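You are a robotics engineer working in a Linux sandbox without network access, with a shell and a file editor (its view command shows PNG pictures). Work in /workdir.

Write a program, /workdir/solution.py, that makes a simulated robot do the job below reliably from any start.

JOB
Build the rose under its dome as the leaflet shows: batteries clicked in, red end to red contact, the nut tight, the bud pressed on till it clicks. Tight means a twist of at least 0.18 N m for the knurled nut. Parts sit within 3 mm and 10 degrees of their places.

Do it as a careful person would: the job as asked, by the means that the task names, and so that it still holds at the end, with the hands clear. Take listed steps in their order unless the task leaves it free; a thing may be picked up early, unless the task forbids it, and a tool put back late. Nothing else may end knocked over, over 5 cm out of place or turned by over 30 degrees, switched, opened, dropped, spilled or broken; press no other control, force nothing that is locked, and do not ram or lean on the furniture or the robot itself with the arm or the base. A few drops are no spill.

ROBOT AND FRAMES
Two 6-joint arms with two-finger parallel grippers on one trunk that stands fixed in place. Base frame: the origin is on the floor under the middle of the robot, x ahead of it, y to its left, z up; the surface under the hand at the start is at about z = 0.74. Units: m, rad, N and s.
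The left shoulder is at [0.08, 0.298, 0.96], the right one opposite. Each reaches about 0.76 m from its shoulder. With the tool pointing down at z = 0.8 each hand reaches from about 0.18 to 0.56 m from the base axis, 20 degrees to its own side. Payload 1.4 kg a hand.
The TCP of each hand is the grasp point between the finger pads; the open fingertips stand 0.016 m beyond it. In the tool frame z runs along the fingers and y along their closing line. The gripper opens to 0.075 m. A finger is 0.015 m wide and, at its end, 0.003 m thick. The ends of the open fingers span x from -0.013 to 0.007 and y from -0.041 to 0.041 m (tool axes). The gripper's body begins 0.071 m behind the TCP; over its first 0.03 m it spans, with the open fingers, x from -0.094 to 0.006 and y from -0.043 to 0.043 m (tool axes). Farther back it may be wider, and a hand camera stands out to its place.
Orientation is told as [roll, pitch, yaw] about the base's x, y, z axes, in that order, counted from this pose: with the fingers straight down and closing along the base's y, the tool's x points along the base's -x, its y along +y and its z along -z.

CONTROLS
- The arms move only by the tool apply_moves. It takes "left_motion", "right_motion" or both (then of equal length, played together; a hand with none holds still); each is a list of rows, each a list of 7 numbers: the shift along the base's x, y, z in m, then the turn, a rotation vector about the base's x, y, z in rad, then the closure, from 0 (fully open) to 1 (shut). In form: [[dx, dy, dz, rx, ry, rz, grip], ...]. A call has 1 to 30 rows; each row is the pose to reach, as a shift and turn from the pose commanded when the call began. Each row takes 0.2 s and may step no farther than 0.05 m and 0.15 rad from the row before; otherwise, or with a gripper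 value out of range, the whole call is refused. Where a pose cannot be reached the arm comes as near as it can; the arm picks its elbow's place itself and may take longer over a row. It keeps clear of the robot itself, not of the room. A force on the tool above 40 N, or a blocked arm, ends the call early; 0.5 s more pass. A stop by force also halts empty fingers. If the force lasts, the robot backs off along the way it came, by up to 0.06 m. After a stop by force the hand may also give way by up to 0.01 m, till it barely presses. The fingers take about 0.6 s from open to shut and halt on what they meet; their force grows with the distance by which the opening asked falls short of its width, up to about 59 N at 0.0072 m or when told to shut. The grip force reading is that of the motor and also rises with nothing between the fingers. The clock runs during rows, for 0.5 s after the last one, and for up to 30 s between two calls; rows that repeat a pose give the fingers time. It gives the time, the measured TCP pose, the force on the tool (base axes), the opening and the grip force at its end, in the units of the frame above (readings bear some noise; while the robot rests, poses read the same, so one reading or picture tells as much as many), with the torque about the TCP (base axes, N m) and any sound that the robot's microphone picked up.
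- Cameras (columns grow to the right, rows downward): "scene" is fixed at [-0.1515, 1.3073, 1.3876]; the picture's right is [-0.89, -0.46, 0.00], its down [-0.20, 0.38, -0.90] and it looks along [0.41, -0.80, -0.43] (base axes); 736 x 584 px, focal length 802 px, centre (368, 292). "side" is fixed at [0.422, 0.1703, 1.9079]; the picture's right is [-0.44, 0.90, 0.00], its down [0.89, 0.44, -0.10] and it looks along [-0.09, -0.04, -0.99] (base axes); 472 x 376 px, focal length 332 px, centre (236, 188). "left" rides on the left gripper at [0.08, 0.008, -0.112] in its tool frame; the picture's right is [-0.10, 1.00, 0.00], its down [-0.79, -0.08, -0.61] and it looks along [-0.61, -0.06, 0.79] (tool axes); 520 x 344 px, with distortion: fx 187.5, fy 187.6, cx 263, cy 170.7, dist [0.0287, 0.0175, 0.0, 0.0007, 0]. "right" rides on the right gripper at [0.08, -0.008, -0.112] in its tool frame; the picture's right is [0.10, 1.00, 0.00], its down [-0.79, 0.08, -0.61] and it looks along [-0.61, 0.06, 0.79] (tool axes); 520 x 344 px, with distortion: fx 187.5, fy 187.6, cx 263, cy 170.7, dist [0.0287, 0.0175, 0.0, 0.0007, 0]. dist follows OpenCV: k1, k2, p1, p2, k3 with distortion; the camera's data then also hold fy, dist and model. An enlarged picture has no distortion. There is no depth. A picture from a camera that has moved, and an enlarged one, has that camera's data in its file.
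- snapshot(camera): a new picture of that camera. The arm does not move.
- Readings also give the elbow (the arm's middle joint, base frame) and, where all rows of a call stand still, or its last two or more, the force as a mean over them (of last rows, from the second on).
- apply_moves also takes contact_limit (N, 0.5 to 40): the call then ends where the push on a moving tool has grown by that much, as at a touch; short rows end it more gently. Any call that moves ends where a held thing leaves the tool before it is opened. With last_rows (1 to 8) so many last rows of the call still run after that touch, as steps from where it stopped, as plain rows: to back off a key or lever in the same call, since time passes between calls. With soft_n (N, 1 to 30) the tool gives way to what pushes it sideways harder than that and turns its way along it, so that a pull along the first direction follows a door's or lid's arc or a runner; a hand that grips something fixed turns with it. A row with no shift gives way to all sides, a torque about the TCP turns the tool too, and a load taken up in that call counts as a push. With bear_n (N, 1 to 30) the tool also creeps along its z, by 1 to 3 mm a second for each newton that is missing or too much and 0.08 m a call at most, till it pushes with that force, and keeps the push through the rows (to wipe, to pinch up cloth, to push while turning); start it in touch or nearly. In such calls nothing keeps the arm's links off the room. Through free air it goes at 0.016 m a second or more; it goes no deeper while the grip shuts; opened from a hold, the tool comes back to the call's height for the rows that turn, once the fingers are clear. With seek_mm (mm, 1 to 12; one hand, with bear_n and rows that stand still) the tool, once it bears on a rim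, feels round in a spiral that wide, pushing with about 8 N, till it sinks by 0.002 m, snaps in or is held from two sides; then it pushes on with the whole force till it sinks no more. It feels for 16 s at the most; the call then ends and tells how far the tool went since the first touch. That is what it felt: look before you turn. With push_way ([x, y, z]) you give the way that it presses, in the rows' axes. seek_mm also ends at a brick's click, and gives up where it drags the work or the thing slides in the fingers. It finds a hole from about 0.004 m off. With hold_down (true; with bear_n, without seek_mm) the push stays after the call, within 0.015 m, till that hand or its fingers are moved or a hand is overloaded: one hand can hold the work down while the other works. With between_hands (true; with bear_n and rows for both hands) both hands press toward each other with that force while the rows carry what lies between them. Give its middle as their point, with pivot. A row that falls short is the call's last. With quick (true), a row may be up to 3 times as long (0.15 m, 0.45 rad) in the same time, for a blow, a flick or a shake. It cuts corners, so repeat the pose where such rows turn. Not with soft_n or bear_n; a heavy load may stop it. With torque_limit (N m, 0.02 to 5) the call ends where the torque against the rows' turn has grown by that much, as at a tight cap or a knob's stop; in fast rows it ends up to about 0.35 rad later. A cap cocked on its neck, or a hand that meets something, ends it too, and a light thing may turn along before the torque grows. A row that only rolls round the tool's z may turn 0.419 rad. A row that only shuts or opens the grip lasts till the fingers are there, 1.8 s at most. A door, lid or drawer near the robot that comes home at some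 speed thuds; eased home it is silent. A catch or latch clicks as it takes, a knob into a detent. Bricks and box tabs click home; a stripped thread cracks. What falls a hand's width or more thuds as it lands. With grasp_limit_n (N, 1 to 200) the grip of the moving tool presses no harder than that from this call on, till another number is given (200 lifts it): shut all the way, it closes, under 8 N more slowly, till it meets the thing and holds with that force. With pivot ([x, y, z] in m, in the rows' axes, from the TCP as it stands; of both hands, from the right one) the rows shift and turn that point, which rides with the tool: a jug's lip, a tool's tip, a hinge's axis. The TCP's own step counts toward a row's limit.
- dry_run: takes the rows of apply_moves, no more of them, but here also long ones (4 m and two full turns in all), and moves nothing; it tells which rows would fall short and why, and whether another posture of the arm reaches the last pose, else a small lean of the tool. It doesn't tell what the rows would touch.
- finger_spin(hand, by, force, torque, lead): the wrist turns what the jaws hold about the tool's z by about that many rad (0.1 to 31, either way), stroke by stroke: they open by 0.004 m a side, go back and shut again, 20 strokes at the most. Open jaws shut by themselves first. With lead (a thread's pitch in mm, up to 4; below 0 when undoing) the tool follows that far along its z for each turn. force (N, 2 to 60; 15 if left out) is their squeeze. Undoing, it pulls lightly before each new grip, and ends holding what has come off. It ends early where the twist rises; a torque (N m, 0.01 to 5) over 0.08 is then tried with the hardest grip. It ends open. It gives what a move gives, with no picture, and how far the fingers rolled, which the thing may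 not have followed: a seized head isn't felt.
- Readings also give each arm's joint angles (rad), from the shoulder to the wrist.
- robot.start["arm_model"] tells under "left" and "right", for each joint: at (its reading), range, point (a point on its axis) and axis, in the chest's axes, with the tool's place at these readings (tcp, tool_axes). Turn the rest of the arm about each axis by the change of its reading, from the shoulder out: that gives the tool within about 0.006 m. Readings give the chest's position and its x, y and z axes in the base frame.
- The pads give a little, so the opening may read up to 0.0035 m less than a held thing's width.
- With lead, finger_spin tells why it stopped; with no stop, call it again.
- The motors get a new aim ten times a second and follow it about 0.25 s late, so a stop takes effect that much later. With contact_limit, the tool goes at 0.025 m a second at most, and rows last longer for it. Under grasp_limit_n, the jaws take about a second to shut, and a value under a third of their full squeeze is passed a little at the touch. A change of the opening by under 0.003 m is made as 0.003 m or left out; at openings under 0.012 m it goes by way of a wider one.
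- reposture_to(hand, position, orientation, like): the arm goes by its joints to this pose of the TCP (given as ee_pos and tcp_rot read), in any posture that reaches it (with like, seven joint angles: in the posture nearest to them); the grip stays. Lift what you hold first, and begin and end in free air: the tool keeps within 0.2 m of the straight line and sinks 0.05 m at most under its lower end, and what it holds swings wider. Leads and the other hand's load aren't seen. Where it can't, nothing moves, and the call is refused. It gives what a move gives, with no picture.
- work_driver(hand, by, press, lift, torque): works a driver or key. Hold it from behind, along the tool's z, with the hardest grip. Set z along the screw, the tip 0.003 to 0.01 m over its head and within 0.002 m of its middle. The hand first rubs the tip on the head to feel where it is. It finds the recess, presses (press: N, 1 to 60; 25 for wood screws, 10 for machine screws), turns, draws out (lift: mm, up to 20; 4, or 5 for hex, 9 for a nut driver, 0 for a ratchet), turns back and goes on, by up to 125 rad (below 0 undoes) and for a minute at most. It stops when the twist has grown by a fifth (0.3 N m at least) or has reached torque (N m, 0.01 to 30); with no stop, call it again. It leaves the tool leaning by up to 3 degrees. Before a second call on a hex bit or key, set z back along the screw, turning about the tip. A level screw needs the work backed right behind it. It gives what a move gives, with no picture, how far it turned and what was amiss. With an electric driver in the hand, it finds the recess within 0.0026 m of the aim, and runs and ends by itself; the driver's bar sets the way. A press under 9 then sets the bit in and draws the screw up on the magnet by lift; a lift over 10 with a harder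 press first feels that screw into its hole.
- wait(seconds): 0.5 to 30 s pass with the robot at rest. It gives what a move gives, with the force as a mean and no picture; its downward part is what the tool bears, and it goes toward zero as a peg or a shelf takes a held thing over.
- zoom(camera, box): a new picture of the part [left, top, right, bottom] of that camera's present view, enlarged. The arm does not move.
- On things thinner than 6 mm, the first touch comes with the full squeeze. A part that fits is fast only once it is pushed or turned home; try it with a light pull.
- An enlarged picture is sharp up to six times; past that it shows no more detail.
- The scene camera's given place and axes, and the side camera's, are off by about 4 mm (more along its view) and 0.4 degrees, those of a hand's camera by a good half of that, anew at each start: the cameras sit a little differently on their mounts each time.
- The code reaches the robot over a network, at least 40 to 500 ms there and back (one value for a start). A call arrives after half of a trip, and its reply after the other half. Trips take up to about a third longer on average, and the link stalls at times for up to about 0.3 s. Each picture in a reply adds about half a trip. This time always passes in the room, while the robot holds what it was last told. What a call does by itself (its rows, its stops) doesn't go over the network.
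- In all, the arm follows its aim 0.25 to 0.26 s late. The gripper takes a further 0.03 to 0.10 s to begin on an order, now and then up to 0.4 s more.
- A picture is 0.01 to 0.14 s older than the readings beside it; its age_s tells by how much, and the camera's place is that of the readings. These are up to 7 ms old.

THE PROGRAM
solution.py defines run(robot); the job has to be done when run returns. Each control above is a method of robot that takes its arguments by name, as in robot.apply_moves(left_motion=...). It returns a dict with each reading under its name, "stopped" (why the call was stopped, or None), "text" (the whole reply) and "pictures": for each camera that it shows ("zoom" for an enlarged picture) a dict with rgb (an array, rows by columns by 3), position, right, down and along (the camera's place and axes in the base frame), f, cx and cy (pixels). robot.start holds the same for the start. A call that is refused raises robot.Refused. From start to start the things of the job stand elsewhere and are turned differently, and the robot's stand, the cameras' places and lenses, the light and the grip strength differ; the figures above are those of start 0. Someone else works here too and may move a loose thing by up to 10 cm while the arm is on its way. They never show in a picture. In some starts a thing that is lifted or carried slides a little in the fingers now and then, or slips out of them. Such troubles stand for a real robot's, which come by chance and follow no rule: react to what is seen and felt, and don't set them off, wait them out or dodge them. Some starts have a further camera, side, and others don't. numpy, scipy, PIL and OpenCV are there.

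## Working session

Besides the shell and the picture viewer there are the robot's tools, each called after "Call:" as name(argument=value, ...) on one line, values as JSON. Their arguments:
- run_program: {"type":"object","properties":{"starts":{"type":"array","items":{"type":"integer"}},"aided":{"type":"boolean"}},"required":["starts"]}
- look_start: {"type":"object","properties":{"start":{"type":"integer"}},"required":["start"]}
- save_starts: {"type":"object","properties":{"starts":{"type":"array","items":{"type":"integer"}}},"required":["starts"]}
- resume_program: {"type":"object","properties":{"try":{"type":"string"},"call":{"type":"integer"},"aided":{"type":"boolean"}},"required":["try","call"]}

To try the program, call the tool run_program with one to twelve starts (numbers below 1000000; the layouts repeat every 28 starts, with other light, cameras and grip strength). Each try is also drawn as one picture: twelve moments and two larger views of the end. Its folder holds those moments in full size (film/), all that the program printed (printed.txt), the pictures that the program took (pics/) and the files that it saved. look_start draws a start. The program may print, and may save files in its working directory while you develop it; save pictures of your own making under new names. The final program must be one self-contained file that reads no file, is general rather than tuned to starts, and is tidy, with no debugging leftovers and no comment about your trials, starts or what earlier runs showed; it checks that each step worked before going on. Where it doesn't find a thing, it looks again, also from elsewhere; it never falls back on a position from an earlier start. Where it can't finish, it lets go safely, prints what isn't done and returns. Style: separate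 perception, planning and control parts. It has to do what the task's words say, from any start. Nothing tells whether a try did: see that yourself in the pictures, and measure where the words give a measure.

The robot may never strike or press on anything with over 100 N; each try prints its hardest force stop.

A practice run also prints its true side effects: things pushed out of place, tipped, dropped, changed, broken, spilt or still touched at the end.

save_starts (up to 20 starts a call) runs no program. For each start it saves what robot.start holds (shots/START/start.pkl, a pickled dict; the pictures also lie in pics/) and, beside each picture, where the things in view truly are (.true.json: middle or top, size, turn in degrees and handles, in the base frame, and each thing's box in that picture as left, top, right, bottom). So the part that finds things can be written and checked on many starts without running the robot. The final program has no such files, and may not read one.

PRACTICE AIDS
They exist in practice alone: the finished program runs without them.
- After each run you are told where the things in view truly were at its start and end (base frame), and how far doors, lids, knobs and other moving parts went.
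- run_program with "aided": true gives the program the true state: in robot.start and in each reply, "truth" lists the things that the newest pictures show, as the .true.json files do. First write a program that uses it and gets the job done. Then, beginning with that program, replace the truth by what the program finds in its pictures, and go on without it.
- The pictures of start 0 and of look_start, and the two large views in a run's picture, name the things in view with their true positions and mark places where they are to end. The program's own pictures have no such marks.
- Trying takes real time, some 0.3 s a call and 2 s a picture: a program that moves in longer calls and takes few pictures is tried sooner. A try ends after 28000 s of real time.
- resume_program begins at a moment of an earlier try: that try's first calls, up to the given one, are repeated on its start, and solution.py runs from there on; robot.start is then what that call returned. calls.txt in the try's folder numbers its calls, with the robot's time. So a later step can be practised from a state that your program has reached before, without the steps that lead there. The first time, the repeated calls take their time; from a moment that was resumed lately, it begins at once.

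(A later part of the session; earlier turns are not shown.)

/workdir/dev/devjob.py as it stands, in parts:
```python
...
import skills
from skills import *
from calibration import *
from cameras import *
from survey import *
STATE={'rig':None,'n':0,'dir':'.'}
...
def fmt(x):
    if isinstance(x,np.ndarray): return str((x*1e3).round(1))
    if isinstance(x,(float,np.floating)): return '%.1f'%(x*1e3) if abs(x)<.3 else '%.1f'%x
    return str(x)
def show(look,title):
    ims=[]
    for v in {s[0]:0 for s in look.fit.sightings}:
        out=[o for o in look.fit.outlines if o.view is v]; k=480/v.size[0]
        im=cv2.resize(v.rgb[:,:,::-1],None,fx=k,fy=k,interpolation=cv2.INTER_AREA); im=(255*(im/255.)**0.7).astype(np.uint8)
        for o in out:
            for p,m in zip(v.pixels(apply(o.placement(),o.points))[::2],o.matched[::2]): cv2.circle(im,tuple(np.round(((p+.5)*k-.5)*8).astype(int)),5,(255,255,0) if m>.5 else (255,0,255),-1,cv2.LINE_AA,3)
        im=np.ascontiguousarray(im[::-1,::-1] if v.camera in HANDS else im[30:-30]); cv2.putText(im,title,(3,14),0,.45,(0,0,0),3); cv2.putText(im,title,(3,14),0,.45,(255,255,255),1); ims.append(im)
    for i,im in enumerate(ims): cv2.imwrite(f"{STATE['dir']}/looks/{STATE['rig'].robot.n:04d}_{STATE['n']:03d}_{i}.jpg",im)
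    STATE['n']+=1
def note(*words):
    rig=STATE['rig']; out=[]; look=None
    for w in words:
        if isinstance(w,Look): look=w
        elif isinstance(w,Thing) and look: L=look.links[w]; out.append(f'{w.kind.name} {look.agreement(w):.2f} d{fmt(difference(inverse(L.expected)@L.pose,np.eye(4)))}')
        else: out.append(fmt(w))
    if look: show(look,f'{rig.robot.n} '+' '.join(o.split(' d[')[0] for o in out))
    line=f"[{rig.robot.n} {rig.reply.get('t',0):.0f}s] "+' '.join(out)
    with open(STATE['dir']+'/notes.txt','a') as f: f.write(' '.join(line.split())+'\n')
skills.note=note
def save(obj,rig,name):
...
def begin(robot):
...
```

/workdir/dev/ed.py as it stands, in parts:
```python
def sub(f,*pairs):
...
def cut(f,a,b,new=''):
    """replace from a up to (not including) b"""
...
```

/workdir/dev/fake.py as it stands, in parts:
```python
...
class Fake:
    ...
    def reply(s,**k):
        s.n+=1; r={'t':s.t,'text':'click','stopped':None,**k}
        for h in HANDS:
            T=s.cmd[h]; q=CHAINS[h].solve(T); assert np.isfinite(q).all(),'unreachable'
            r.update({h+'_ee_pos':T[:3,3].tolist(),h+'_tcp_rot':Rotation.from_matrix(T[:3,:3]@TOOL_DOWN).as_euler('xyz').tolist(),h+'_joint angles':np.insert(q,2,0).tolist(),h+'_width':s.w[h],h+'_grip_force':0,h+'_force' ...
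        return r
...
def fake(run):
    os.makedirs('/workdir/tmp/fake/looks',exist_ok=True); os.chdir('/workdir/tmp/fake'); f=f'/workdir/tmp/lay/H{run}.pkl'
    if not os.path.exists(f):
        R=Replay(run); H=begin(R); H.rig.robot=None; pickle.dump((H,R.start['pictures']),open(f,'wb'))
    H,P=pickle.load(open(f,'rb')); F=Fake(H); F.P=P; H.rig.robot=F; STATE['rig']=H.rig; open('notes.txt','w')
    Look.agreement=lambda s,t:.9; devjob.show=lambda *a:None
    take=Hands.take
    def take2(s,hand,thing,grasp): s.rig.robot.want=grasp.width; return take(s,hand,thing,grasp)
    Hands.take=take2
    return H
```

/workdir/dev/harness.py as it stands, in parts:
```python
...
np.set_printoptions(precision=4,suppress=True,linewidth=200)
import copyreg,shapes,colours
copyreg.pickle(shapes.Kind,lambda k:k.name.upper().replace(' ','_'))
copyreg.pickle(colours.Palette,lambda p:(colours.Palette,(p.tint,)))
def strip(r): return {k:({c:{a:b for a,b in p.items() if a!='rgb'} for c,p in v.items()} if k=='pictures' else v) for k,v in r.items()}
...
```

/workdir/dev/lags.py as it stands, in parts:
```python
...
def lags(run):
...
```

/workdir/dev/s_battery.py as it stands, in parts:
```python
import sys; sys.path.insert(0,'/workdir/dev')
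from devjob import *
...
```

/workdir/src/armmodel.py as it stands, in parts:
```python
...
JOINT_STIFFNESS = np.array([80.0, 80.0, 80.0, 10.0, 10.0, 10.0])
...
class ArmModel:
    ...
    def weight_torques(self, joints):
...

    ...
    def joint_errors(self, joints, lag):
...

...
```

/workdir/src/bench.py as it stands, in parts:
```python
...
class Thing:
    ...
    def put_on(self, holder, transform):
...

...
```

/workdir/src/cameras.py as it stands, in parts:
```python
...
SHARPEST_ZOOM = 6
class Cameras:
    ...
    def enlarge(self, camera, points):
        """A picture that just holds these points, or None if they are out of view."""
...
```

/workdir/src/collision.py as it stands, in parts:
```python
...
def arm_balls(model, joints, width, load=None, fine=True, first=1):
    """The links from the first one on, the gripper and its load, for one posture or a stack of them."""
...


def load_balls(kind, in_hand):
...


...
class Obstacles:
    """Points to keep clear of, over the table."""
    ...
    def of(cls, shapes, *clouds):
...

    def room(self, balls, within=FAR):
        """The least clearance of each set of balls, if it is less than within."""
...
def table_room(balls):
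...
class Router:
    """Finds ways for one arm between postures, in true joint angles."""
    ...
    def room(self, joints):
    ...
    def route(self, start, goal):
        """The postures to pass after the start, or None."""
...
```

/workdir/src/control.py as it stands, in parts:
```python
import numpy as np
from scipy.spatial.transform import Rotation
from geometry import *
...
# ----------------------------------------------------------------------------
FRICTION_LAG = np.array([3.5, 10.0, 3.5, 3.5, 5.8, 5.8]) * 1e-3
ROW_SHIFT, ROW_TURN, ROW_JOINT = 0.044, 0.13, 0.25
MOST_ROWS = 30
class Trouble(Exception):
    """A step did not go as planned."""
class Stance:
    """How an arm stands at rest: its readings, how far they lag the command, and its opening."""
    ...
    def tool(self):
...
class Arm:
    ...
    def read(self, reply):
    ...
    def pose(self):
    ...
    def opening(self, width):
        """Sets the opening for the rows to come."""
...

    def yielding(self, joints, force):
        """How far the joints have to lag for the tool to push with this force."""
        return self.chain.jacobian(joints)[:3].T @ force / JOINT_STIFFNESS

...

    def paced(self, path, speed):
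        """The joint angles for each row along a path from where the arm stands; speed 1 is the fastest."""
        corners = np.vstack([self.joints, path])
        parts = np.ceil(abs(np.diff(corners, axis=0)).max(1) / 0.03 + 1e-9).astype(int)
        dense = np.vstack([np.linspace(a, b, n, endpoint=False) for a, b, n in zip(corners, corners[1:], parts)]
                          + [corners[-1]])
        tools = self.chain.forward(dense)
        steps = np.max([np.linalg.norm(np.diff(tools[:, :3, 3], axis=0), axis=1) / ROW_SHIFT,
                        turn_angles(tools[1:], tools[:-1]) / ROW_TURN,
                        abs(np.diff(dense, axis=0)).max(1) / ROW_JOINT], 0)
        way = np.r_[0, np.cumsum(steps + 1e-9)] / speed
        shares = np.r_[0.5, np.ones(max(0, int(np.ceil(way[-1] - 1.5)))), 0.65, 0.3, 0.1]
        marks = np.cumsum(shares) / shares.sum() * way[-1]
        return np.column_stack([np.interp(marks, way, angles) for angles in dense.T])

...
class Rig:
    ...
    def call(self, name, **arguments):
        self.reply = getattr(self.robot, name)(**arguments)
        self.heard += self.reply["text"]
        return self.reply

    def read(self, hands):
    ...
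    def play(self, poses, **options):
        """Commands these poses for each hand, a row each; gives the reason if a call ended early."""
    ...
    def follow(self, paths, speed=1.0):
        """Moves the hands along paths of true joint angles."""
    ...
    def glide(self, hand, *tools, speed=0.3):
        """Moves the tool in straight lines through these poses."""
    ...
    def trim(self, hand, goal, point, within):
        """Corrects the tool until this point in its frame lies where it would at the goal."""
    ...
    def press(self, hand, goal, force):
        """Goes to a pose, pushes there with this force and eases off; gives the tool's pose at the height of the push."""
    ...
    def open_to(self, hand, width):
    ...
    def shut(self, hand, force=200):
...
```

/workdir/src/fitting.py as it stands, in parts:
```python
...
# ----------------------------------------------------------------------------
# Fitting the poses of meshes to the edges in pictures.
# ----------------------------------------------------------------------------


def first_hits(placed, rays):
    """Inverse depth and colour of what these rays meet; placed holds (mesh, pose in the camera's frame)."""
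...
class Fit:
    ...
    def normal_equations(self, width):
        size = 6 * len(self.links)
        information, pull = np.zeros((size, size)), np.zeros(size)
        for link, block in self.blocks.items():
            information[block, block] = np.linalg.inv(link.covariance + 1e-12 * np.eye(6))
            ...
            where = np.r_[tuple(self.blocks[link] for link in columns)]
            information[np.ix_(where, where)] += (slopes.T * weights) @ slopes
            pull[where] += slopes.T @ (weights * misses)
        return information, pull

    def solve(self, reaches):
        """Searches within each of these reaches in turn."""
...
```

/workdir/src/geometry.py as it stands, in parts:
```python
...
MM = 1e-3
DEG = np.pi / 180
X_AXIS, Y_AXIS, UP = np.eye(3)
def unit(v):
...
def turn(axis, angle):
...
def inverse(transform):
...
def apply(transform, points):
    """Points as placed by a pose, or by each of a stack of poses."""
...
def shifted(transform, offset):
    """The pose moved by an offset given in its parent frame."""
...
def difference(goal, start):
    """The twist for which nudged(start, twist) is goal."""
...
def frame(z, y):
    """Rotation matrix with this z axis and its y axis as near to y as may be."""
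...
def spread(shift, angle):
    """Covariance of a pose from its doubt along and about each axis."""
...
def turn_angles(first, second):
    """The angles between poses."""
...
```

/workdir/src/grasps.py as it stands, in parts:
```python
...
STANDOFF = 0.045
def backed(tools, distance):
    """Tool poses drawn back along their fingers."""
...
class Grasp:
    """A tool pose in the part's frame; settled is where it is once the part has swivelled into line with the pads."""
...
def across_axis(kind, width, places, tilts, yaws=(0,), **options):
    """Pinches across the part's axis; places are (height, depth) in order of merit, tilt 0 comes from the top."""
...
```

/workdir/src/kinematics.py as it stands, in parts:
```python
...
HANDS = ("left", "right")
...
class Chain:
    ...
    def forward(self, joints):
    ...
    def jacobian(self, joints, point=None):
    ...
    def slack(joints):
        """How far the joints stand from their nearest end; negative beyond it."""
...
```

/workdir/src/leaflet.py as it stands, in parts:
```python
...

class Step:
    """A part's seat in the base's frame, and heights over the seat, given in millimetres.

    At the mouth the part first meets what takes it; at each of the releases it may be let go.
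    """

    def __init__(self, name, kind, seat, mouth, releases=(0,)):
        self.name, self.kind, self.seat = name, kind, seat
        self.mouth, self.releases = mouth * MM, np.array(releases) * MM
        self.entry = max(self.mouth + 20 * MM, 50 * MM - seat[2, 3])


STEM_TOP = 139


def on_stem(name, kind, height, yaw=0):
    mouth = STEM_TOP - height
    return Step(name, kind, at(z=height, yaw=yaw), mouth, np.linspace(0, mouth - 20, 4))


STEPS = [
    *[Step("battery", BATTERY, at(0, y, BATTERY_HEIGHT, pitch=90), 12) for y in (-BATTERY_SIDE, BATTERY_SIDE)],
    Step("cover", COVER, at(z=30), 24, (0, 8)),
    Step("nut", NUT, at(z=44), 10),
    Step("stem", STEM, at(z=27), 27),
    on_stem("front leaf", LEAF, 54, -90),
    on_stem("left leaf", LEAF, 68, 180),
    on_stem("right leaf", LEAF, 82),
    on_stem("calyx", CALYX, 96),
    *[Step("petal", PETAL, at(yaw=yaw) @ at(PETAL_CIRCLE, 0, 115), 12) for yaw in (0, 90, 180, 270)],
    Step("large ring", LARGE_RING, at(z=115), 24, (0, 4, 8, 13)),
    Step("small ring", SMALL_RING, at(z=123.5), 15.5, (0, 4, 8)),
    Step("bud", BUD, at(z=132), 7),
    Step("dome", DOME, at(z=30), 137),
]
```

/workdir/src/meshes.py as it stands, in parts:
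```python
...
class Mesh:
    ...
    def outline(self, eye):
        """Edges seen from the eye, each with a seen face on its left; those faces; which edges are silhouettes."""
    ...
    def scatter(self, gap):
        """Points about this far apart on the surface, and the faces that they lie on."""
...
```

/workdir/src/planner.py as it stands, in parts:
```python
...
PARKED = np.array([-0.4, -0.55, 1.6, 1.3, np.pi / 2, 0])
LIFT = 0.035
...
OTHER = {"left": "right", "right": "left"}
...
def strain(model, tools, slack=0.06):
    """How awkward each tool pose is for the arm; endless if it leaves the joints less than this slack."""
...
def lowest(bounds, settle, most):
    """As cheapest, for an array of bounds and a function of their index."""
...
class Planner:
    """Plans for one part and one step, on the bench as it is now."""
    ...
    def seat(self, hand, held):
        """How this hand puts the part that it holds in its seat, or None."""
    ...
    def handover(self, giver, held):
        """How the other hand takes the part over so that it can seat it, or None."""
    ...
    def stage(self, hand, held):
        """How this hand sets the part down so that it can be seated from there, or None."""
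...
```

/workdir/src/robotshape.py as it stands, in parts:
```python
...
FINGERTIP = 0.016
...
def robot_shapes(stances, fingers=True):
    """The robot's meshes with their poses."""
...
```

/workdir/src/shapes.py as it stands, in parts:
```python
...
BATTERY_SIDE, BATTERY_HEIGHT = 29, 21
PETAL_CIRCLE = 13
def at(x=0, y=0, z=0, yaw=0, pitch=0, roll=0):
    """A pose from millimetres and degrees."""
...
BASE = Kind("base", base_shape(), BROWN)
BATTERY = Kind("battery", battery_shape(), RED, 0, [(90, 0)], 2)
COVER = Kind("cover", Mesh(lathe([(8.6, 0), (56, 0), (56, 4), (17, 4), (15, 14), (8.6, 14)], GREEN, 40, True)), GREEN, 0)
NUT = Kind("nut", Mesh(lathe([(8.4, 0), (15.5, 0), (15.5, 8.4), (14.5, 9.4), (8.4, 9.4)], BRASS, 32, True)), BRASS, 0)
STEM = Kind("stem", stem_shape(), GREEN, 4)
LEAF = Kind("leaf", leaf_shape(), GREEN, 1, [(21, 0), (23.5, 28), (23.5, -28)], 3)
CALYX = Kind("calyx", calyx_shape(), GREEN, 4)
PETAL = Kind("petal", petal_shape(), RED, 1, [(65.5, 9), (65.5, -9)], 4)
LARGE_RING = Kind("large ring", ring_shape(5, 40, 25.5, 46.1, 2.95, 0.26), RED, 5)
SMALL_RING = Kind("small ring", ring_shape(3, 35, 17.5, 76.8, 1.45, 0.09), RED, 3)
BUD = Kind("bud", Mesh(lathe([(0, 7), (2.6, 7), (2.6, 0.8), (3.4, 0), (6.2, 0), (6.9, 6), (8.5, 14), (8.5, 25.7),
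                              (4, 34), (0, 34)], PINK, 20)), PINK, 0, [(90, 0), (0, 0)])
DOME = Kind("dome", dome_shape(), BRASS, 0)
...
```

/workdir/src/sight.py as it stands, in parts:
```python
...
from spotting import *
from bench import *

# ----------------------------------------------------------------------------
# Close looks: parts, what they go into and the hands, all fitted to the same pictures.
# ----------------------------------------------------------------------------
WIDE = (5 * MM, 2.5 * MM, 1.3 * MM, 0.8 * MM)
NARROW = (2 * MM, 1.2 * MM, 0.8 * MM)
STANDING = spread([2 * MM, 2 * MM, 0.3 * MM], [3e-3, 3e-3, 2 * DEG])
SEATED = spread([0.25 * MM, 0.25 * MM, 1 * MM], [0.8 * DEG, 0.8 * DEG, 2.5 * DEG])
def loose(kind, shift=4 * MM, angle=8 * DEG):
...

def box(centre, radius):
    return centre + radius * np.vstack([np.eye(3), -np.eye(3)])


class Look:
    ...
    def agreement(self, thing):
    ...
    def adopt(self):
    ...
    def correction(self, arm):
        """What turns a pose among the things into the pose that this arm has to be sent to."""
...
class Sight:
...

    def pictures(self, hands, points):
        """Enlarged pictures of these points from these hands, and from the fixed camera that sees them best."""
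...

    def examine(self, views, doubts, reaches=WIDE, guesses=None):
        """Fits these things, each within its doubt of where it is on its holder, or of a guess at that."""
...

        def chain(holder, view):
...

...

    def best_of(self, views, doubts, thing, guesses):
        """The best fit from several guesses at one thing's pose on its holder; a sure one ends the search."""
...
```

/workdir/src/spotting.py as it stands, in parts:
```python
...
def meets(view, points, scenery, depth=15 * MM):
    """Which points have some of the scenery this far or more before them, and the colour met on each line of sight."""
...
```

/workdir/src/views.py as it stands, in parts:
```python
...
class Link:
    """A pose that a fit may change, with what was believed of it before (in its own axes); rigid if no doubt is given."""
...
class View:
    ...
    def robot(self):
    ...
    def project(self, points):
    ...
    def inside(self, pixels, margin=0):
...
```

```bash
cd /workdir && export OMP_NUM_THREADS=1
python - <<'E'
import sys; sys.path.insert(0,'dev')
from ed import *
sub('src/control.py','''FRICTION_LAG = np.array([3.5, 10.0, 3.5, 3.5, 5.8, 5.8]) * 1e-3
''','''FRICTION, FRICTION_BY_LOAD = np.array([[3.6, 1.5, 6.0, 4.3, 4.8, 4.5], [0, 1.15, 0, 0, 8.0, 0]]) * 1e-3
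SAG, SAG_BY_LOAD = np.array([[-0.4, 0.8, -2.5, 1.8, 0, 0], [0, -0.28, 0, 0, -3.0, 0]]) * 1e-3
''')
cut('src/control.py','    def yielding(','    def paced(','''    def lags(self, joints, push):
        """How far the joints lag while the tool pushes with this force, and how much more as they move."""
        weight = self.model.weight_torques(joints)
        pushing = self.chain.jacobian(joints)[:3].T @ (push + self.weight * UP)
        return SAG + SAG_BY_LOAD * weight + pushing / JOINT_STIFFNESS, FRICTION + FRICTION_BY_LOAD * abs(weight - pushing)

    def commands(self, path, pushes=None):
        """Poses to command so that the true joints pass these angles in turn, with the tool pushing so."""
        before, poses = self.joints, []
        standing, friction = self.lags(before, np.zeros(3))
        drag = np.clip((self.stance.lag - standing) / friction, -1, 1)
        for joints, push in zip(path, np.broadcast_to(0.0 if pushes is None else pushes, (len(path), 3))):
            drag = np.clip(drag + (joints - before) / 0.002, -1, 1)
            standing, friction = self.lags(joints, push)
            lag = standing + drag * friction
            readings = joints - self.model.joint_errors(joints - self.model.values[self.model.ZERO], lag)
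            poses.append(self.chain.forward(readings + lag))
            before = joints
        return poses

''')
sub('src/control.py','''        self.heard += self.reply["text"]
''','''        self.heard += str(self.reply.get("heard", ""))
''')
sub('src/fitting.py','''            information[np.ix_(where, where)] += (slopes.T * weights) @ slopes
            pull[where] += slopes.T @ (weights * misses)
''','''            swelling = weights * outline.silhouette
            shared = slopes.T @ swelling / (swelling.sum() + (SWELLING * outline.scale) ** -2)
            information[np.ix_(where, where)] += (slopes.T * weights) @ slopes - np.outer(shared, slopes.T @ swelling)
            pull[where] += slopes.T @ (weights * misses) - shared * (swelling @ misses)
''','''# Fitting the poses of meshes to the edges in pictures.
# ----------------------------------------------------------------------------
''','''# Fitting the poses of meshes to the edges in pictures.
# ----------------------------------------------------------------------------
# A silhouette may show about this much wider or narrower all round than the mesh is.
SWELLING = 0.15 * MM
''')
cut('src/sight.py','    def pictures(','    def examine(','''    def worth(self, lens, marks, main, stances):
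        """How much a camera adds to the main one's view of these marks."""
        middle = marks.mean(0)
        way = lens.pose[:3, 3] - middle
        clear = lens.inside(lens.project(marks), 8) & (way @ lens.pose[:3, 2] < 0)
        if not clear.any():
            return 0.0
        others = [thing.shape for thing in self.bench.things if np.linalg.norm(thing.middle - middle) > 0.03]
        clear &= ~meets(lens, marks, others + robot_shapes(stances), 5 * MM)[0]
        crossing = np.linalg.norm(np.cross(unit(way), unit(self.cameras.lens(main).pose[:3, 3] - middle)))
        return min(1, lens.focal * SHARPEST_ZOOM * MM / np.linalg.norm(way) / 2.5) * clear.mean() * crossing

    def witnesses(self, main, marks):
        """The other cameras with their worth, the best first."""
        worths = {camera: self.worth(self.cameras.lens(camera), marks, main, self.rig.stances())
                  for camera in self.cameras.lenses if camera != main}
        return sorted(worths.items(), key=lambda entry: -entry[1])

    def worth_from(self, hand, joints, marks, main):
        """The worth that this hand's camera would have at another posture."""
        model = self.rig.arms[hand].model
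        stances = {**self.rig.stances(), hand: Stance(model, joints - model.values[model.ZERO], np.zeros(6), 0.02)}
        lens = copy.copy(self.cameras.lens(hand))
        lens.links = [Link(model.forward(joints) @ model.camera_in_tool)]
        return self.worth(lens, marks, main, stances)

    def pictures(self, main, marks, points, more=1):
        """Enlarged pictures that hold these points, from the main camera and those that add most on the marks."""
        cameras = [main] + [camera for camera, worth in self.witnesses(main, marks)[:more] if worth > 0.12]
        views = [self.cameras.enlarge(camera, points) for camera in cameras]
        return [view for view in views if view]

''')
sub('src/sight.py','import numpy as np\n','import copy\nimport numpy as np\n','from bench import *\n','from bench import *\nfrom control import *\nfrom cameras import *\n','''def box(centre''','''def marks_on(thing, below=np.inf):
    """A few points spread over a thing, up to this height over its lowest."""
    points = apply(thing.pose, thing.kind.mesh.scatter(4 * MM)[0])
    points = points[points[:, 2] < points[:, 2].min() + below]
    return points[::len(points) // 30 + 1]


def box(centre''')
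E
cat > src/skills.py <<'E'
import itertools
import numpy as np
from geometry import *
from kinematics import *
from shapes import *
from control import *
from collision import *
from grasps import *
from planner import *
from sight import *
from leaflet import *

# ----------------------------------------------------------------------------
# Picking up, handing over and setting down.
# ----------------------------------------------------------------------------
GRIP_FORCES = {LARGE_RING: 20, SMALL_RING: 20, PETAL: 40}
LOOKOUTS = np.array(list(itertools.product((0.22, 0.36, 0.5), (-0.1, 0.08, 0.26, 0.44, 0.6), (0.98, 1.1))))


def note(*words):  # dev
    pass  # dev


class Hands:
    """What the two hands do with one part at a time."""

    def __init__(self, rig, sight, bench):
        self.rig, self.sight, self.bench, self.arms = rig, sight, bench, rig.arms
        self.grasp = None

    def load(self, hand):
        return next((thing for thing in self.bench.things if thing.holder is self.arms[hand]), None)

    def body(self, hand, joints=None, first=0):
        arm, load = self.arms[hand], self.load(hand)
        return arm_balls(arm.model, arm.joints if joints is None else joints, arm.width,
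                         load and load_balls(load.kind, load.local), fine=False, first=first)

    def router(self, hand, opening=0.0):
        arm, load = self.arms[hand], self.load(hand)
        obstacles = Obstacles.of([thing.shape for thing in self.bench.things if thing is not load],
                                 self.body(OTHER[hand])[:, :3])
        return Router(arm.model, obstacles, max(arm.width, opening), load and load_balls(load.kind, load.local))

    def travel(self, hand, joints, opening=None):
        """Moves a hand to a posture, clear of everything; tells whether there was a way."""
        arm, load = self.arms[hand], self.load(hand)
        if abs(joints - arm.joints).max() < 0.06 and opening is None:
            return True
        path = self.router(hand, opening or 0.0).route(arm.joints, joints)
        if path is None:
            return False
        if opening is not None:
            arm.opening(opening)
        self.rig.follow({hand: path}, 0.6 if load and load.kind is DOME else 1.0)
        return True

    def park(self, hand):
        if not self.travel(hand, PARKED):
            raise Trouble(f"no clear way for the {hand} arm")

    def reach(self, hand, tool, opening=None):
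        """Brings a hand to a pose; the other one makes way if it is empty."""
        joints, other = self.arms[hand].model.solve(tool), OTHER[hand]
        if self.arms[hand].model.slack(joints) < -0.01:
            raise Trouble(f"the {hand} arm cannot reach there")
        crowded = not self.load(other) and Obstacles([self.body(other)[:, :3]]).room(self.body(hand, joints), 0.09) < 0.08
        if crowded or not self.travel(hand, joints, opening):
            if not self.load(other):
                self.park(other)
            if not self.travel(hand, joints, opening):
                raise Trouble(f"no clear way for the {hand} arm")

    def watch(self, main, marks, wanted=0.45):
        """Posts the other hand's camera where it sees these marks from a second side, if no camera does."""
        hand = OTHER[main]
        arm, best = self.arms[hand], self.sight.witnesses(main, marks)[0][1]
        if best > wanted:
            return
        spots = LOOKOUTS * (1, arm.chain.side, 1)
        tools = np.array([pose(spot, frame(way, np.cross(UP, way))) @ turn(UP, roll)
                          for spot, way in zip(spots, marks.mean(0) - spots) for roll in (-0.9, 0, 0.9)])
        postures = arm.model.solve(tools[strain(arm.model, tools, 0.12) < np.inf])
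        router, working = self.router(hand), Obstacles([self.body(main)[:, :3]])
        merits = [self.sight.worth_from(hand, joints, marks, main) - 0.12 * abs(joints - arm.joints) @ Router.WEIGHTS
                  for joints in postures]
        for index in np.argsort(merits)[::-1]:
            joints = postures[index]
            if merits[index] < best:
                return
            if (working.room(self.body(hand, joints), 0.07) > 0.06 and router.room(joints) > Router.MARGIN - MM
                    and self.travel(hand, joints)):
                return

    def held(self, thing):
        """The grasp by which a part is now held."""
        return Grasp(thing.kind, inverse(thing.local), self.grasp.width, places=self.grasp.places, passes=self.grasp.passes)

    def take(self, hand, thing, grasp):
        """Shuts the fingers on a part; tells whether they found it."""
        arm = self.arms[hand]
        self.rig.shut(hand, GRIP_FORCES.get(thing.kind, 200))
        note("shut", arm.width, self.rig.reply[hand + "_grip_force"])  # dev
        return -5 * MM < arm.width - grasp.width < 5 * MM

    def check_hold(self, thing):
        """Finds how the part sits in the fingers."""
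        views = self.sight.pictures(thing.holder.hand, marks_on(thing), box(thing.middle, thing.kind.mesh.radius + 5 * MM))
        turned = [thing.local @ pose(thing.kind.mesh.middle) @ at(**{axis: angle}) @ pose(-thing.kind.mesh.middle)
                  for axis in ("pitch", "roll", "yaw") for angle in (20, -20)]
        look = self.sight.best_of(views, {thing: loose(thing.kind, 2 * MM)}, thing, [thing.local] + turned)
        note("hold", look, thing)  # dev
        if look.agreement(thing) < 0.35:
            raise Trouble(f"the {thing.kind.name} is not in the fingers")
        look.adopt()

    def close_in(self, hand, goal):
        self.rig.glide(hand, backed(goal, 0.02), goal)
        self.rig.trim(hand, goal, FINGERTIP * UP, 1.5 * MM)
        note("at grasp", difference(self.arms[hand].pose, goal))  # dev

    def pick(self, thing, move):
        hand, arm, kind = move.hand, self.arms[move.hand], thing.kind
        spin = inverse(thing.pose) @ move.part
        self.reach(hand, backed(move.tool, STANDOFF), move.opening)
        views = self.sight.pictures(hand, marks_on(thing), box(thing.middle, kind.mesh.radius + 8 * MM))
        look = self.sight.examine(views, {thing: loose(kind, 2 * MM, 5 * DEG)})
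        note("before pick", look, thing)  # dev
        if look.agreement(thing) < 0.45:
            raise Trouble(f"the {kind.name} is not where it was")
        look.adopt()
        goal = look.correction(arm) @ thing.pose @ spin @ move.grasp.pose
        self.close_in(hand, goal)
        miss = difference(arm.pose, goal)[:3] @ goal[:3, :3] * (1, 0, 1)
        if not self.take(hand, thing, move.grasp):
            self.rig.open_to(hand, move.opening)
            self.rig.glide(hand, backed(goal, STANDOFF))
            raise Trouble(f"the fingers missed the {kind.name}")
        self.grasp = move.grasp
        thing.put_on(arm, arm.pose @ pose(-miss) @ inverse(move.grasp.settled))
        self.rig.glide(hand, *self.lifts(arm))
        self.check_hold(thing)

    def lifts(self, arm):
        """The poses by which a part is lifted clear; it is drawn in if the arm is at full stretch."""
        first = shifted(arm.pose, LIFT / 2 * UP)
        inward = unit((arm.chain.foot - first[:3, 3]) * (1, 1, 0))
        tops = np.array([shifted(first, LIFT / 2 * (UP + inward * share)) for share in (0, 0.5, 1, 2)])
        return [first, *tops[arm.model.slack(arm.model.solve(tops)) > 0.02][:1]]

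    def let_go(self, hand, opening):
        arm = self.arms[hand]
        arm.weight = 0.0
        self.rig.open_to(hand, opening)
        self.rig.glide(hand, backed(arm.pose, 0.03))

    def hand_over(self, thing, move):
        giver, taker = thing.holder, self.arms[move.hand]
        self.reach(giver.hand, move.part @ inverse(thing.local))
        self.reach(taker.hand, backed(thing.pose @ move.grasp.pose, STANDOFF), move.opening)
        points = box(thing.middle, thing.kind.mesh.radius + 8 * MM)
        look = self.sight.examine(self.sight.pictures(taker.hand, marks_on(thing), points, 2),
                                  {thing: loose(thing.kind, 1.5 * MM, 4 * DEG)})
        note("before handover", look, thing)  # dev
        if look.agreement(thing) < 0.4:
            raise Trouble(f"the {thing.kind.name} is not in the fingers")
        look.adopt()
        self.close_in(taker.hand, look.correction(taker) @ inverse(look.correction(giver)) @ thing.pose @ move.grasp.pose)
        if not self.take(taker.hand, thing, move.grasp):
            self.let_go(taker.hand, move.opening)
            raise Trouble(f"the {taker.hand} hand missed the {thing.kind.name}")
        opening, self.grasp = self.grasp.width + 12 * MM, move.grasp
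        thing.put_on(taker, taker.pose @ inverse(move.grasp.settled))
        self.let_go(giver.hand, opening)
        self.check_hold(thing)

    def set_down(self, thing, move):
        arm = thing.holder
        goal = move.part @ inverse(thing.local)
        self.reach(arm.hand, shifted(goal, LIFT * UP))
        self.rig.glide(arm.hand, shifted(goal, -1.5 * MM * UP))
        thing.put_on(None, move.part)
        self.let_go(arm.hand, move.opening)
E
cat > src/fitter.py <<'E'
import numpy as np
from scipy.special import expit
from geometry import *
from shapes import *
from control import *
from planner import *
from sight import *
from skills import *

# ----------------------------------------------------------------------------
# Putting a held part in its seat.
# ----------------------------------------------------------------------------


class Groping:
    """Where a hole may lie against where it was seen, given the places at which the part did not go in."""

    SPOTS = np.stack(np.meshgrid(*[np.linspace(-4, 4, 25)] * 2, [0]), -1).reshape(-1, 3) * MM

    def __init__(self, play):
        self.finds = lambda offsets: expit((play - np.linalg.norm(offsets, axis=-1)) / (0.25 * MM))
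        self.chances = (1 + (self.SPOTS ** 2).sum(1) / (1.5 * MM) ** 2) ** -2.5

    def failed(self, offset):
        self.chances *= 1 - 0.85 * self.finds(self.SPOTS - offset * (1, 1, 0))

    def best(self):
        return self.SPOTS[(self.finds(self.SPOTS[:, None] - self.SPOTS) @ self.chances).argmax()]


class Insertion:
    """One try at seating the part that a hand holds; heights count from the seat."""

    def __init__(self, hands, thing, step, target, move):
        self.hands, self.rig, self.sight = hands, hands.rig, hands.sight
        self.thing, self.step, self.target, self.move = thing, step, target, move
        self.arm, self.hand = thing.holder, move.hand
        self.seat, self.goal = inverse(target.pose) @ move.part, move.tool
        points = apply(move.part, thing.kind.mesh.points)
        self.foot = apply(inverse(move.part), points[points[:, 2] < points[:, 2].min() + MM].mean(0))

    @property
    def tip(self):
        return apply(self.thing.local, self.foot)

    @property
    def offset(self):
        """Where the part's foot is against its seat."""
        return apply(self.arm.pose, self.tip) - apply(self.goal, self.tip)

    def at_height(self, height):
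        return shifted(self.goal, height * UP)

    def aim(self, reaches):
        """Looks at the part over its seat."""
        marks = marks_on(self.thing, 0.025)
        points = np.vstack([box(marks.mean(0), 0.03), marks, box(apply(self.target.pose @ self.seat, self.foot), 0.01)])
        views = self.sight.pictures(self.hand, marks, points, 2)
        doubts = {**built_doubts(self.target), self.thing: loose(self.thing.kind, 1.5 * MM, 3 * DEG)}
        look = self.sight.examine(views, doubts, reaches)
        note("aim", look, self.thing, self.target)  # dev
        if look.agreement(self.thing) < 0.3:
            raise Trouble(f"the {self.thing.kind.name} is not in the fingers")
        look.adopt()
        self.goal = look.correction(self.arm) @ self.target.pose @ self.seat @ inverse(self.thing.local)

    def hover(self):
        over = self.step.mouth + 6 * MM
        self.hands.reach(self.hand, self.at_height(self.step.entry))
        self.rig.glide(self.hand, self.at_height(over))
        self.hands.watch(self.hand, marks_on(self.thing, 0.025))
        for _ in range(3):
            self.aim(WIDE)
            note("hover", self.offset)  # dev
            if np.linalg.norm(self.offset[:2]) < 3 * MM and turn_angles(self.arm.pose, self.goal) < 4 * DEG:
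                return
            self.rig.glide(self.hand, self.at_height(over))

    def enter(self):
        """Lowers the part until it is in the mouth."""
        step, groping = self.step, Groping(self.step.play)
        for attempt in range(10):
            aside = groping.best()
            over = shifted(self.at_height(step.mouth + 3 * MM), aside)
            self.rig.glide(self.hand, over)
            self.rig.trim(self.hand, over, self.tip, max(0.8 * step.play, MM))
            self.rig.glide(self.hand, shifted(self.at_height(step.inside - 4 * MM), aside), speed=0.06)
            note("lowered", aside, self.offset, step.mouth)  # dev
            touch = self.offset
            if self.offset[2] > step.inside:
                self.rig.press(self.hand, self.arm.pose, -6 * UP)
                note("pushed", self.offset, self.rig.heard)  # dev
            if self.offset[2] < step.inside:
                self.goal = shifted(self.goal, self.offset * (1, 1, 0))
                return
            groping.failed(touch)
            self.rig.glide(self.hand, shifted(self.at_height(step.mouth + 5 * MM), aside))
            self.aim(NARROW)
        raise Trouble(f"the {step.name} does not go in")

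    def snap(self):
        for force in (13, 20, 28):
            self.rig.press(self.hand, self.at_height(self.offset[2]), -force * UP)
            note("snap", force, self.offset, self.rig.heard)  # dev
            if "snap" in self.rig.heard or "click" in self.rig.heard:
                return True
        return False

    def lower(self):
        self.rig.glide(self.hand, self.at_height(self.move.release - 2 * MM), speed=0.15)
        note("down", self.offset, self.move.release)  # dev
        if self.offset[2] > self.move.release + 2.5 * MM:
            self.rig.press(self.hand, self.arm.pose, -5 * UP)
            note("pushed", self.offset)  # dev

    def release(self):
        self.thing.put_on(self.target, self.target.pose @ self.seat)
        self.hands.let_go(self.hand, self.move.opening)
E
python - <<'E'
import sys; sys.path.insert(0,'/workdir/dev')
from ed import *
sub('src/sight.py','''def marks_on(''','''def built_doubts(thing):
    """The doubts about a built-in part and all that carries it."""
    return {thing: STANDING} if thing.holder is None else {**built_doubts(thing.holder), thing: SEATED}


def marks_on(''')
cut('src/leaflet.py','class Step:',None,'''class Step:
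    """A part's seat in the base's frame and the kind of part that takes it. Lengths are given in millimetres.

    Heights count from the seat: at the mouth the part first meets what takes it, below inside it is surely in,
    and at each of the releases it may be let go. It finds its way in from as far aside as the play.
    """

    def __init__(self, name, kind, seat, target, mouth, inside, play, releases=(0,)):
        self.name, self.kind, self.seat, self.target = name, kind, seat, target
        self.mouth, self.inside, self.play, self.releases = mouth * MM, inside * MM, play * MM, np.array(releases) * MM
        self.entry = max(self.mouth + 20 * MM, 50 * MM - seat[2, 3])


STEM_TOP = 139


def on_stem(name, kind, height, yaw=0):
    mouth = STEM_TOP - height
    return Step(name, kind, at(z=height, yaw=yaw), STEM, mouth, mouth - 10, 1.4, np.linspace(0, mouth - 20, 4))


STEPS = [
    *[Step("battery", BATTERY, at(0, y, BATTERY_HEIGHT, pitch=90), BASE, 12, 8, 1.5) for y in (-BATTERY_SIDE, BATTERY_SIDE)],
    Step("cover", COVER, at(z=30), BASE, 24, 20, 1.4, (0, 8)),
    Step("nut", NUT, at(z=44), BASE, 10, 8, 1.2),
    Step("stem", STEM, at(z=27), BASE, 27, 23, 0.8),
    on_stem("front leaf", LEAF, 54, -90),
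    on_stem("left leaf", LEAF, 68, 180),
    on_stem("right leaf", LEAF, 82),
    on_stem("calyx", CALYX, 96),
    *[Step("petal", PETAL, at(yaw=yaw) @ at(PETAL_CIRCLE, 0, 115), CALYX, 12, 8, 1.0) for yaw in (0, 90, 180, 270)],
    Step("large ring", LARGE_RING, at(z=115), STEM, 24, 19, 2.5, (0, 4, 8, 13)),
    Step("small ring", SMALL_RING, at(z=123.5), STEM, 15.5, 11, 2.5, (0, 4, 8)),
    Step("bud", BUD, at(z=132), STEM, 7, 5, 1.5),
    Step("dome", DOME, at(z=30), BASE, 6, 3, 3),
]
STEPS[-1].entry = 157 * MM
''')
sub('dev/devjob.py','from skills import *\n','from skills import *\nimport fitter\nfrom fitter import *\n','skills.note=note','''for m in list(sys.modules.values()):
    if '/workdir/src' in str(getattr(m,'__file__','')): m.note=note''',"""    line=f"[{rig.robot.n} {rig.reply.get('t',0):.0f}s] "+""","""    line=f"[{rig.robot.n}] "+""")
sub('dev/devjob.py',"{fmt(difference(inverse(L.expected)@L.pose,np.eye(4)))}')","{dfmt(difference(L.pose@pose(w.kind.mesh.middle),L.expected@pose(w.kind.mesh.middle)))}')",'def show(',"def dfmt(d): return '[%.1f %.1f %.1f %.0fdeg]'%(*d[:3]*1e3,np.linalg.norm(d[3:])/DEG)\ndef show(","    if look: show(","    if look: out.append('/'.join(v.camera for v in {s[0]:0 for s in look.fit.sightings}))\n    if look: show(","    if isinstance(x,np.ndarray): return","    if isinstance(x,np.ndarray) and x.shape==(6,): return dfmt(x)\n    if isinstance(x,np.ndarray): return")
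E
cat > solution.py <<'E'
import sys; sys.path.insert(0,'/workdir/dev')
from devjob import *
def fetch(H,step):
    b=H.bench; models={h:a.model for h,a in H.arms.items()}
    plans=[(pl.pick(pl.thing.pose),pl) for pl in [Planner(models,b,t,step) for t in b.of(step.kind) if t.holder is None]]
    m,pl=min([p for p in plans if p[0]],key=lambda p:p[0].cost); th=pl.thing
    while True:
        if th.holder is None: note('PLAN',step.name,m.hand,round(m.cost,1),np.arccos(-m.tool[2,2])/DEG+1); H.pick(th,m)
        hand=th.holder.hand; p=pl.seat(hand,H.held(th))
        if p: note('seat',round(p.cost,1),np.arccos(-p.tool[2,2])/DEG+1,p.release); return th,p
        h=pl.handover(hand,H.held(th))
        if h: H.hand_over(th,h); continue
        note('stage'); H.set_down(th,pl.stage(hand,H.held(th))); m=pl.pick(th.pose)
def do(H,step):
    rig=H.rig; target=H.bench.of(step.target)[0]; th,p=fetch(H,step); I=Insertion(H,th,step,target,p); I.hover(); save((H,I),rig,step.name.replace(' ','')+'_hover'); rig.heard=''
    if step.kind is NUT: return
    I.enter()
    if step.kind in(BATTERY,BUD): I.snap()
    else: I.lower()
    I.release()
    look=H.sight.examine(H.sight.pictures(p.hand,marks_on(th),box(th.middle,th.kind.mesh.radius+.01)),{**built_doubts(target),th:loose(th.kind,2*MM,4*DEG)}); note('DONE',look,th,'t',rig.reply.get('t')); save(H,rig,step.name.replace(' ',''))
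def run(robot):
    H=begin(robot)
    try:
        for step in STEPS[:4]: do(H,step)
    except Trouble as e: note(str(e))
E
cat > dev/t.py <<'E'
from fake import *
H=fake('012_start8'); sys.path.insert(0,'/workdir'); import solution
solution.begin=lambda r:H
t=time.time(); solution.run(None); print(time.time()-t,H.rig.robot.t,H.rig.robot.pics); print(open('notes.txt').read()[-1500:])
E
python - <<'E'
import sys; sys.path.insert(0,'/workdir/dev')
from ed import *
sub('dev/fake.py',"'text':'click'","'text':'','heard':'snap'","    take=Hands.take\n","    import control; control.FRICTION*=1e-3; control.FRICTION_BY_LOAD*=0; control.SAG*=0; control.SAG_BY_LOAD*=0; control.JOINT_STIFFNESS*=100\n    take=Hands.take\n")
E
timeout 500 python dev/t.py 2>&1 | tail -32
```

```text
[29] stage
[33] PLAN battery right 1.5 37.0
[36] before pick battery 0.90 d[0.0 0.0 0.0 0deg] right/side
[37] at grasp [-0.1 -0.0 -0.0 0deg]
[38] shut 14.0 0
[41] hold battery 0.90 d[-0.0 0.0 -0.0 0deg] right/scene
[41] seat 0.7 36.9 0.0
[47] aim battery 0.90 d[-0.0 0.0 0.0 0deg] base 0.90 d[0.0 0.0 0.0 0deg] right/left/scene
[47] hover [-0.1 -0. 18. ]
[49] lowered [0. 0. 0.] [-0.1 -0. 4. ] 12.0
[51] snap 13 [-0.4 -0.2 3.4] snapsnapsnapsnap
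[55] DONE battery 0.90 d[0.0 0.0 0.0 0deg] t 77.4 right/left
[55] PLAN cover right 200.0 1.0
[58] before pick cover 0.90 d[-0.0 0.0 0.0 0deg] right/scene
[59] at grasp [-0.2 0.1 0.0 0deg]
[60] shut 32.0 0
[63] hold cover 0.90 d[0.0 0.0 0.0 0deg] right/left
[63] seat 0.0 1.1 0.0
[68] aim cover 0.90 d[0.0 0.0 0.0 0deg] base 0.90 d[0.0 0.0 0.0 0deg] right/scene/left
[68] hover [-0.2 -0.1 30. ]
[70] lowered [0. 0. 0.] [-0.2 -0.1 16. ] 24.0
[71] down [-0.2 -0.1 -2. ] 0.0
[75] DONE cover 0.90 d[0.0 -0.0 0.0 0deg] t 104.3 right/scene
[75] PLAN nut right 0.8 30.7
[78] before pick nut 0.90 d[-0.0 0.0 0.0 0deg] right/left
[79] at grasp [-0.1 -0.0 -0.0 0deg]
[80] shut 31.0 0
[83] hold nut 0.90 d[0.0 0.0 0.0 0deg] right/left
[83] seat 100.0 30.9 0.0
[88] aim nut 0.90 d[0.0 0.0 0.0 0deg] base 0.90 d[0.0 0.0 0.0 0deg] right/left/scene
[88] hover [-0.1 -0. 16. ]
```

```bash
cd /workdir && export OMP_NUM_THREADS=1 && cat > src/screwing.py <<'E'
import numpy as np
from geometry import *
from kinematics import *
from armmodel import *
from shapes import *
from control import *
from collision import *
from grasps import *
from planner import *
from sight import *
from skills import *

# ----------------------------------------------------------------------------
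# Turning the nut down its post.
# ----------------------------------------------------------------------------
SWEEP_STEP = 5
NUT_OPENING = 41 * MM


def spun(tool, centre, angles):
    """A tool pose turned clockwise about an upright axis by each of these angles."""
    return np.array([pose(centre) @ turn(UP, -angle) @ pose(-centre) @ tool for angle in angles])


class Screwing:
    def __init__(self, hands, nut, base):
        self.hands, self.rig, self.sight, self.nut, self.base = hands, hands.rig, hands.sight, nut, base

    def open_ways(self, hand, tools):
        """Which of these poses the hand can take with the fingers open."""
        model = self.rig.arms[hand].model
        obstacles = Obstacles.of([thing.shape for thing in self.hands.bench.things if thing is not self.nut])
        joints = model.solve(tools)
        free = (model.slack(joints) > 0.08) & (model.slack(model.solve(backed(tools, 0.03))) > 0.02)
        if free.any():
            balls = arm_balls(model, joints[free], NUT_OPENING, fine=False)
            free[free] = (obstacles.room(balls, 5 * MM) > 0.5 * MM) & (table_room(balls) > 5 * MM)
        return free

    def stroke_from(self, hand, tool):
        """The angle by which the hand can turn the nut from this pose."""
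        free = self.open_ways(hand, spun(tool, self.nut.middle, np.arange(SWEEP_STEP, 360, SWEEP_STEP) * DEG))
        return np.argmin(np.r_[free, False]) * SWEEP_STEP * DEG

    def best_stroke(self):
        """The hand, the grasp at the start of a stroke and the stroke's angle."""
        strokes, angles = [], np.arange(0, 360, SWEEP_STEP) * DEG
        upright = pose(self.nut.pose[:3, 3])
        for hand in HANDS:
            for grasp in across_axis(NUT, 31, [(7.5, 5)], range(-60, 61, 10)):
                tools = spun(upright @ grasp.pose, self.nut.middle, angles)
                free = np.tile(self.open_ways(hand, tools), 2)
                lengths = [np.argmin(np.r_[free[first:], False]) - 1 for first in range(len(angles))]
                strokes.append((hand, inverse(upright) @ tools[np.argmax(lengths)], max(lengths) * SWEEP_STEP * DEG))
        return max(strokes, key=lambda stroke: stroke[2] - 0.5 * stroke[1][2, 2])

    def twist(self, hand):
        """The clockwise torque that the arm's lag puts on the nut."""
        arm = self.rig.arms[hand]
        standing, _ = arm.lags(arm.joints, np.zeros(3))
        slopes = arm.chain.jacobian(arm.joints, apply(inverse(arm.model.foot), self.nut.middle))
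        return -np.linalg.solve(slopes.T, (arm.stance.lag - standing) * JOINT_STIFFNESS)[5]

    def turn(self, hand, angle, push, speed=1.0):
        arm = self.rig.arms[hand]
        start = arm.pose
        path = arm.paced(arm.model.solve(spun(start, self.nut.middle, np.linspace(0, angle, 40)[1:])), speed)
        self.rig.play({hand: arm.commands(path, -push * UP)})
        return start
E
cat >> solution.py <<'E'
    else: nut_test(H)
def nut_test(H):
    from screwing import Screwing,spun,NUT_OPENING
    rig=H.rig; nut=H.bench.of(NUT)[0]; base=H.bench.of(BASE)[0]; I=STATE['I']; hand=I.hand; arm=I.arm
    rig.glide(hand,I.at_height(13*MM)); rig.trim(hand,I.at_height(13*MM),I.tip,MM); rig.glide(hand,I.at_height(5*MM),speed=.06); note('lowered',I.offset)
    rig.press(hand,arm.pose,-6*UP); note('pushed',I.offset,rig.heard); save((H,I),rig,'nut_on')
    S=Screwing(H,nut,base); ang=S.stroke_from(hand,arm.pose); note('stroke',ang/DEG+0.)
    def rep(tag,t0): note(tag,'turned',-difference(arm.pose,t0)[5]/DEG,'dz',arm.pose[2,3]-t0[2,3],'twist %.2f'%S.twist(hand),rig.reply[hand+'_torque'],rig.reply[hand+'_force'],rig.heard)
    def see(doubt):
        look=H.sight.examine(H.sight.pictures(hand,marks_on(nut),box(nut.middle,.06),2),{base:spread([2*MM,2*MM,.3*MM],[3e-3,3e-3,5*DEG]),nut:loose(NUT,doubt,3*DEG)}); look.adopt(); note('see',look,nut,base,apply(inverse(base.pose),nut.pose[:3,3])); return look
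    for k in range(2): t0=S.turn(hand,ang/2,3); rep('first',t0)
    rig.play({hand:arm.commands([arm.joints])}); see(1.5*MM); nut.put_on(base,nut.pose); H.let_go(hand,NUT_OPENING); see(1.5*MM); save(H,rig,'nut_first')
    hand,g,ang=S.best_stroke(); arm=H.arms[hand]; note('best',hand,ang/DEG,np.arccos(-g[2,2])/DEG+1)
    for k in range(6):
        H.reach(hand,backed(pose(nut.pose[:3,3])@g,.012),NUT_OPENING); look=see(MM); rig.glide(hand,look.correction(arm)@pose(nut.pose[:3,3])@g); rig.shut(hand,12)
        for j in range(2):
            t0=S.turn(hand,ang/2,3); rep('turn',t0)
        tw=S.twist(hand); rig.play({hand:arm.commands([arm.joints])}); rig.open_to(hand,NUT_OPENING); rig.glide(hand,backed(arm.pose,.012)); save(H,rig,'nut_stroke')
        if tw>.15: break
    see(MM)
E
sed -i "s/    if step.kind is NUT: return/    STATE['I']=I\n    if step.kind is NUT: return/" solution.py; timeout 500 python dev/t.py 2>&1 | tail -8
```

```text
9.570566177368164 284.0000000000001 64
napsnapsnapsnapsnapsnapsnapsnapsnapsnapsnapsnapsnapsnapsnapsnapsnapsnapsnapsnapsnapsnapsnapsnapsnapsnapsnapsnapsnapsnapsnapsnapsnapsnapsnapsnap
[160] turn turned 112.5 dz -0.1 twist -0.00 [0, 0, 0] [0, 0, 0] snapsnapsnapsnapsnapsnapsnapsnapsnapsnapsnapsnapsnapsnapsnapsnapsnapsnapsnapsnapsnapsnapsnapsnapsnapsnapsnapsnapsnapsnapsnapsnapsnapsnapsnapsnapsnapsnapsnapsnapsnapsnapsnapsnapsnapsnapsnapsnapsnapsnapsnapsnapsnapsnapsnapsnapsnapsnapsnapsnapsnapsnapsnapsnapsnapsnapsnapsnapsnapsnapsnapsnap
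[168] see nut 0.90 d[0.0 0.0 0.0 0deg] base 0.90 d[0.0 0.0 0.0 0deg] [ 0.2 -0.6 48.4] right/left/scene
[171] turn turned 112.5 dz -0.1 twist 0.00 [0, 0, 0] [0, 0, 0] snapsnapsnapsnapsnapsnapsnapsnapsnapsnapsnapsnapsnapsnapsnapsnapsnapsnapsnapsnapsnapsnapsnapsnapsnapsnapsnapsnapsnapsnapsnapsnapsnapsnapsnapsnapsnapsnapsnapsnapsnapsnapsnapsnapsnapsnapsnapsnapsnapsnapsnapsnapsnapsnapsnapsnapsnapsnapsnapsnapsnapsnapsnapsnapsnapsnapsnapsnapsnapsnapsnapsnapsnapsnapsnapsnapsnapsnapsnapsnapsnapsnapsnap
[172] turn turned 112.5 dz -0.1 twist -0.00 [0, 0, 0] [0, 0, 0] snapsnapsnapsnapsnapsnapsnapsnapsnapsnapsnapsnapsnapsnapsnapsnapsnapsnapsnapsnapsnapsnapsnapsnapsnapsnapsnapsnapsnapsnapsnapsnapsnapsnapsnapsnapsnapsnapsnapsnapsnapsnapsnapsnapsnapsnapsnapsnapsnapsnapsnapsnapsnapsnapsnapsnapsnapsnapsnapsnapsnapsnapsnapsnapsnapsnapsnapsnapsnapsnapsnapsnapsnapsnapsnapsnapsnapsnapsnapsnapsnapsnapsnapsnap
[178] see nut 0.90 d[0.0 0.0 0.0 0deg] base 0.90 d[0.0 0.0 0.0 0deg] [ 0.2 -0.6 48.4] right/scene/left
```

```bash
cd /workdir && sed -i "s/'text':'','heard':'snap'/'text':''/" dev/fake.py && sed -i "s/^    take=Hands.take/    Insertion.snap=lambda s:True\n    take=Hands.take/" dev/fake.py
```

```text
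(no output)
```

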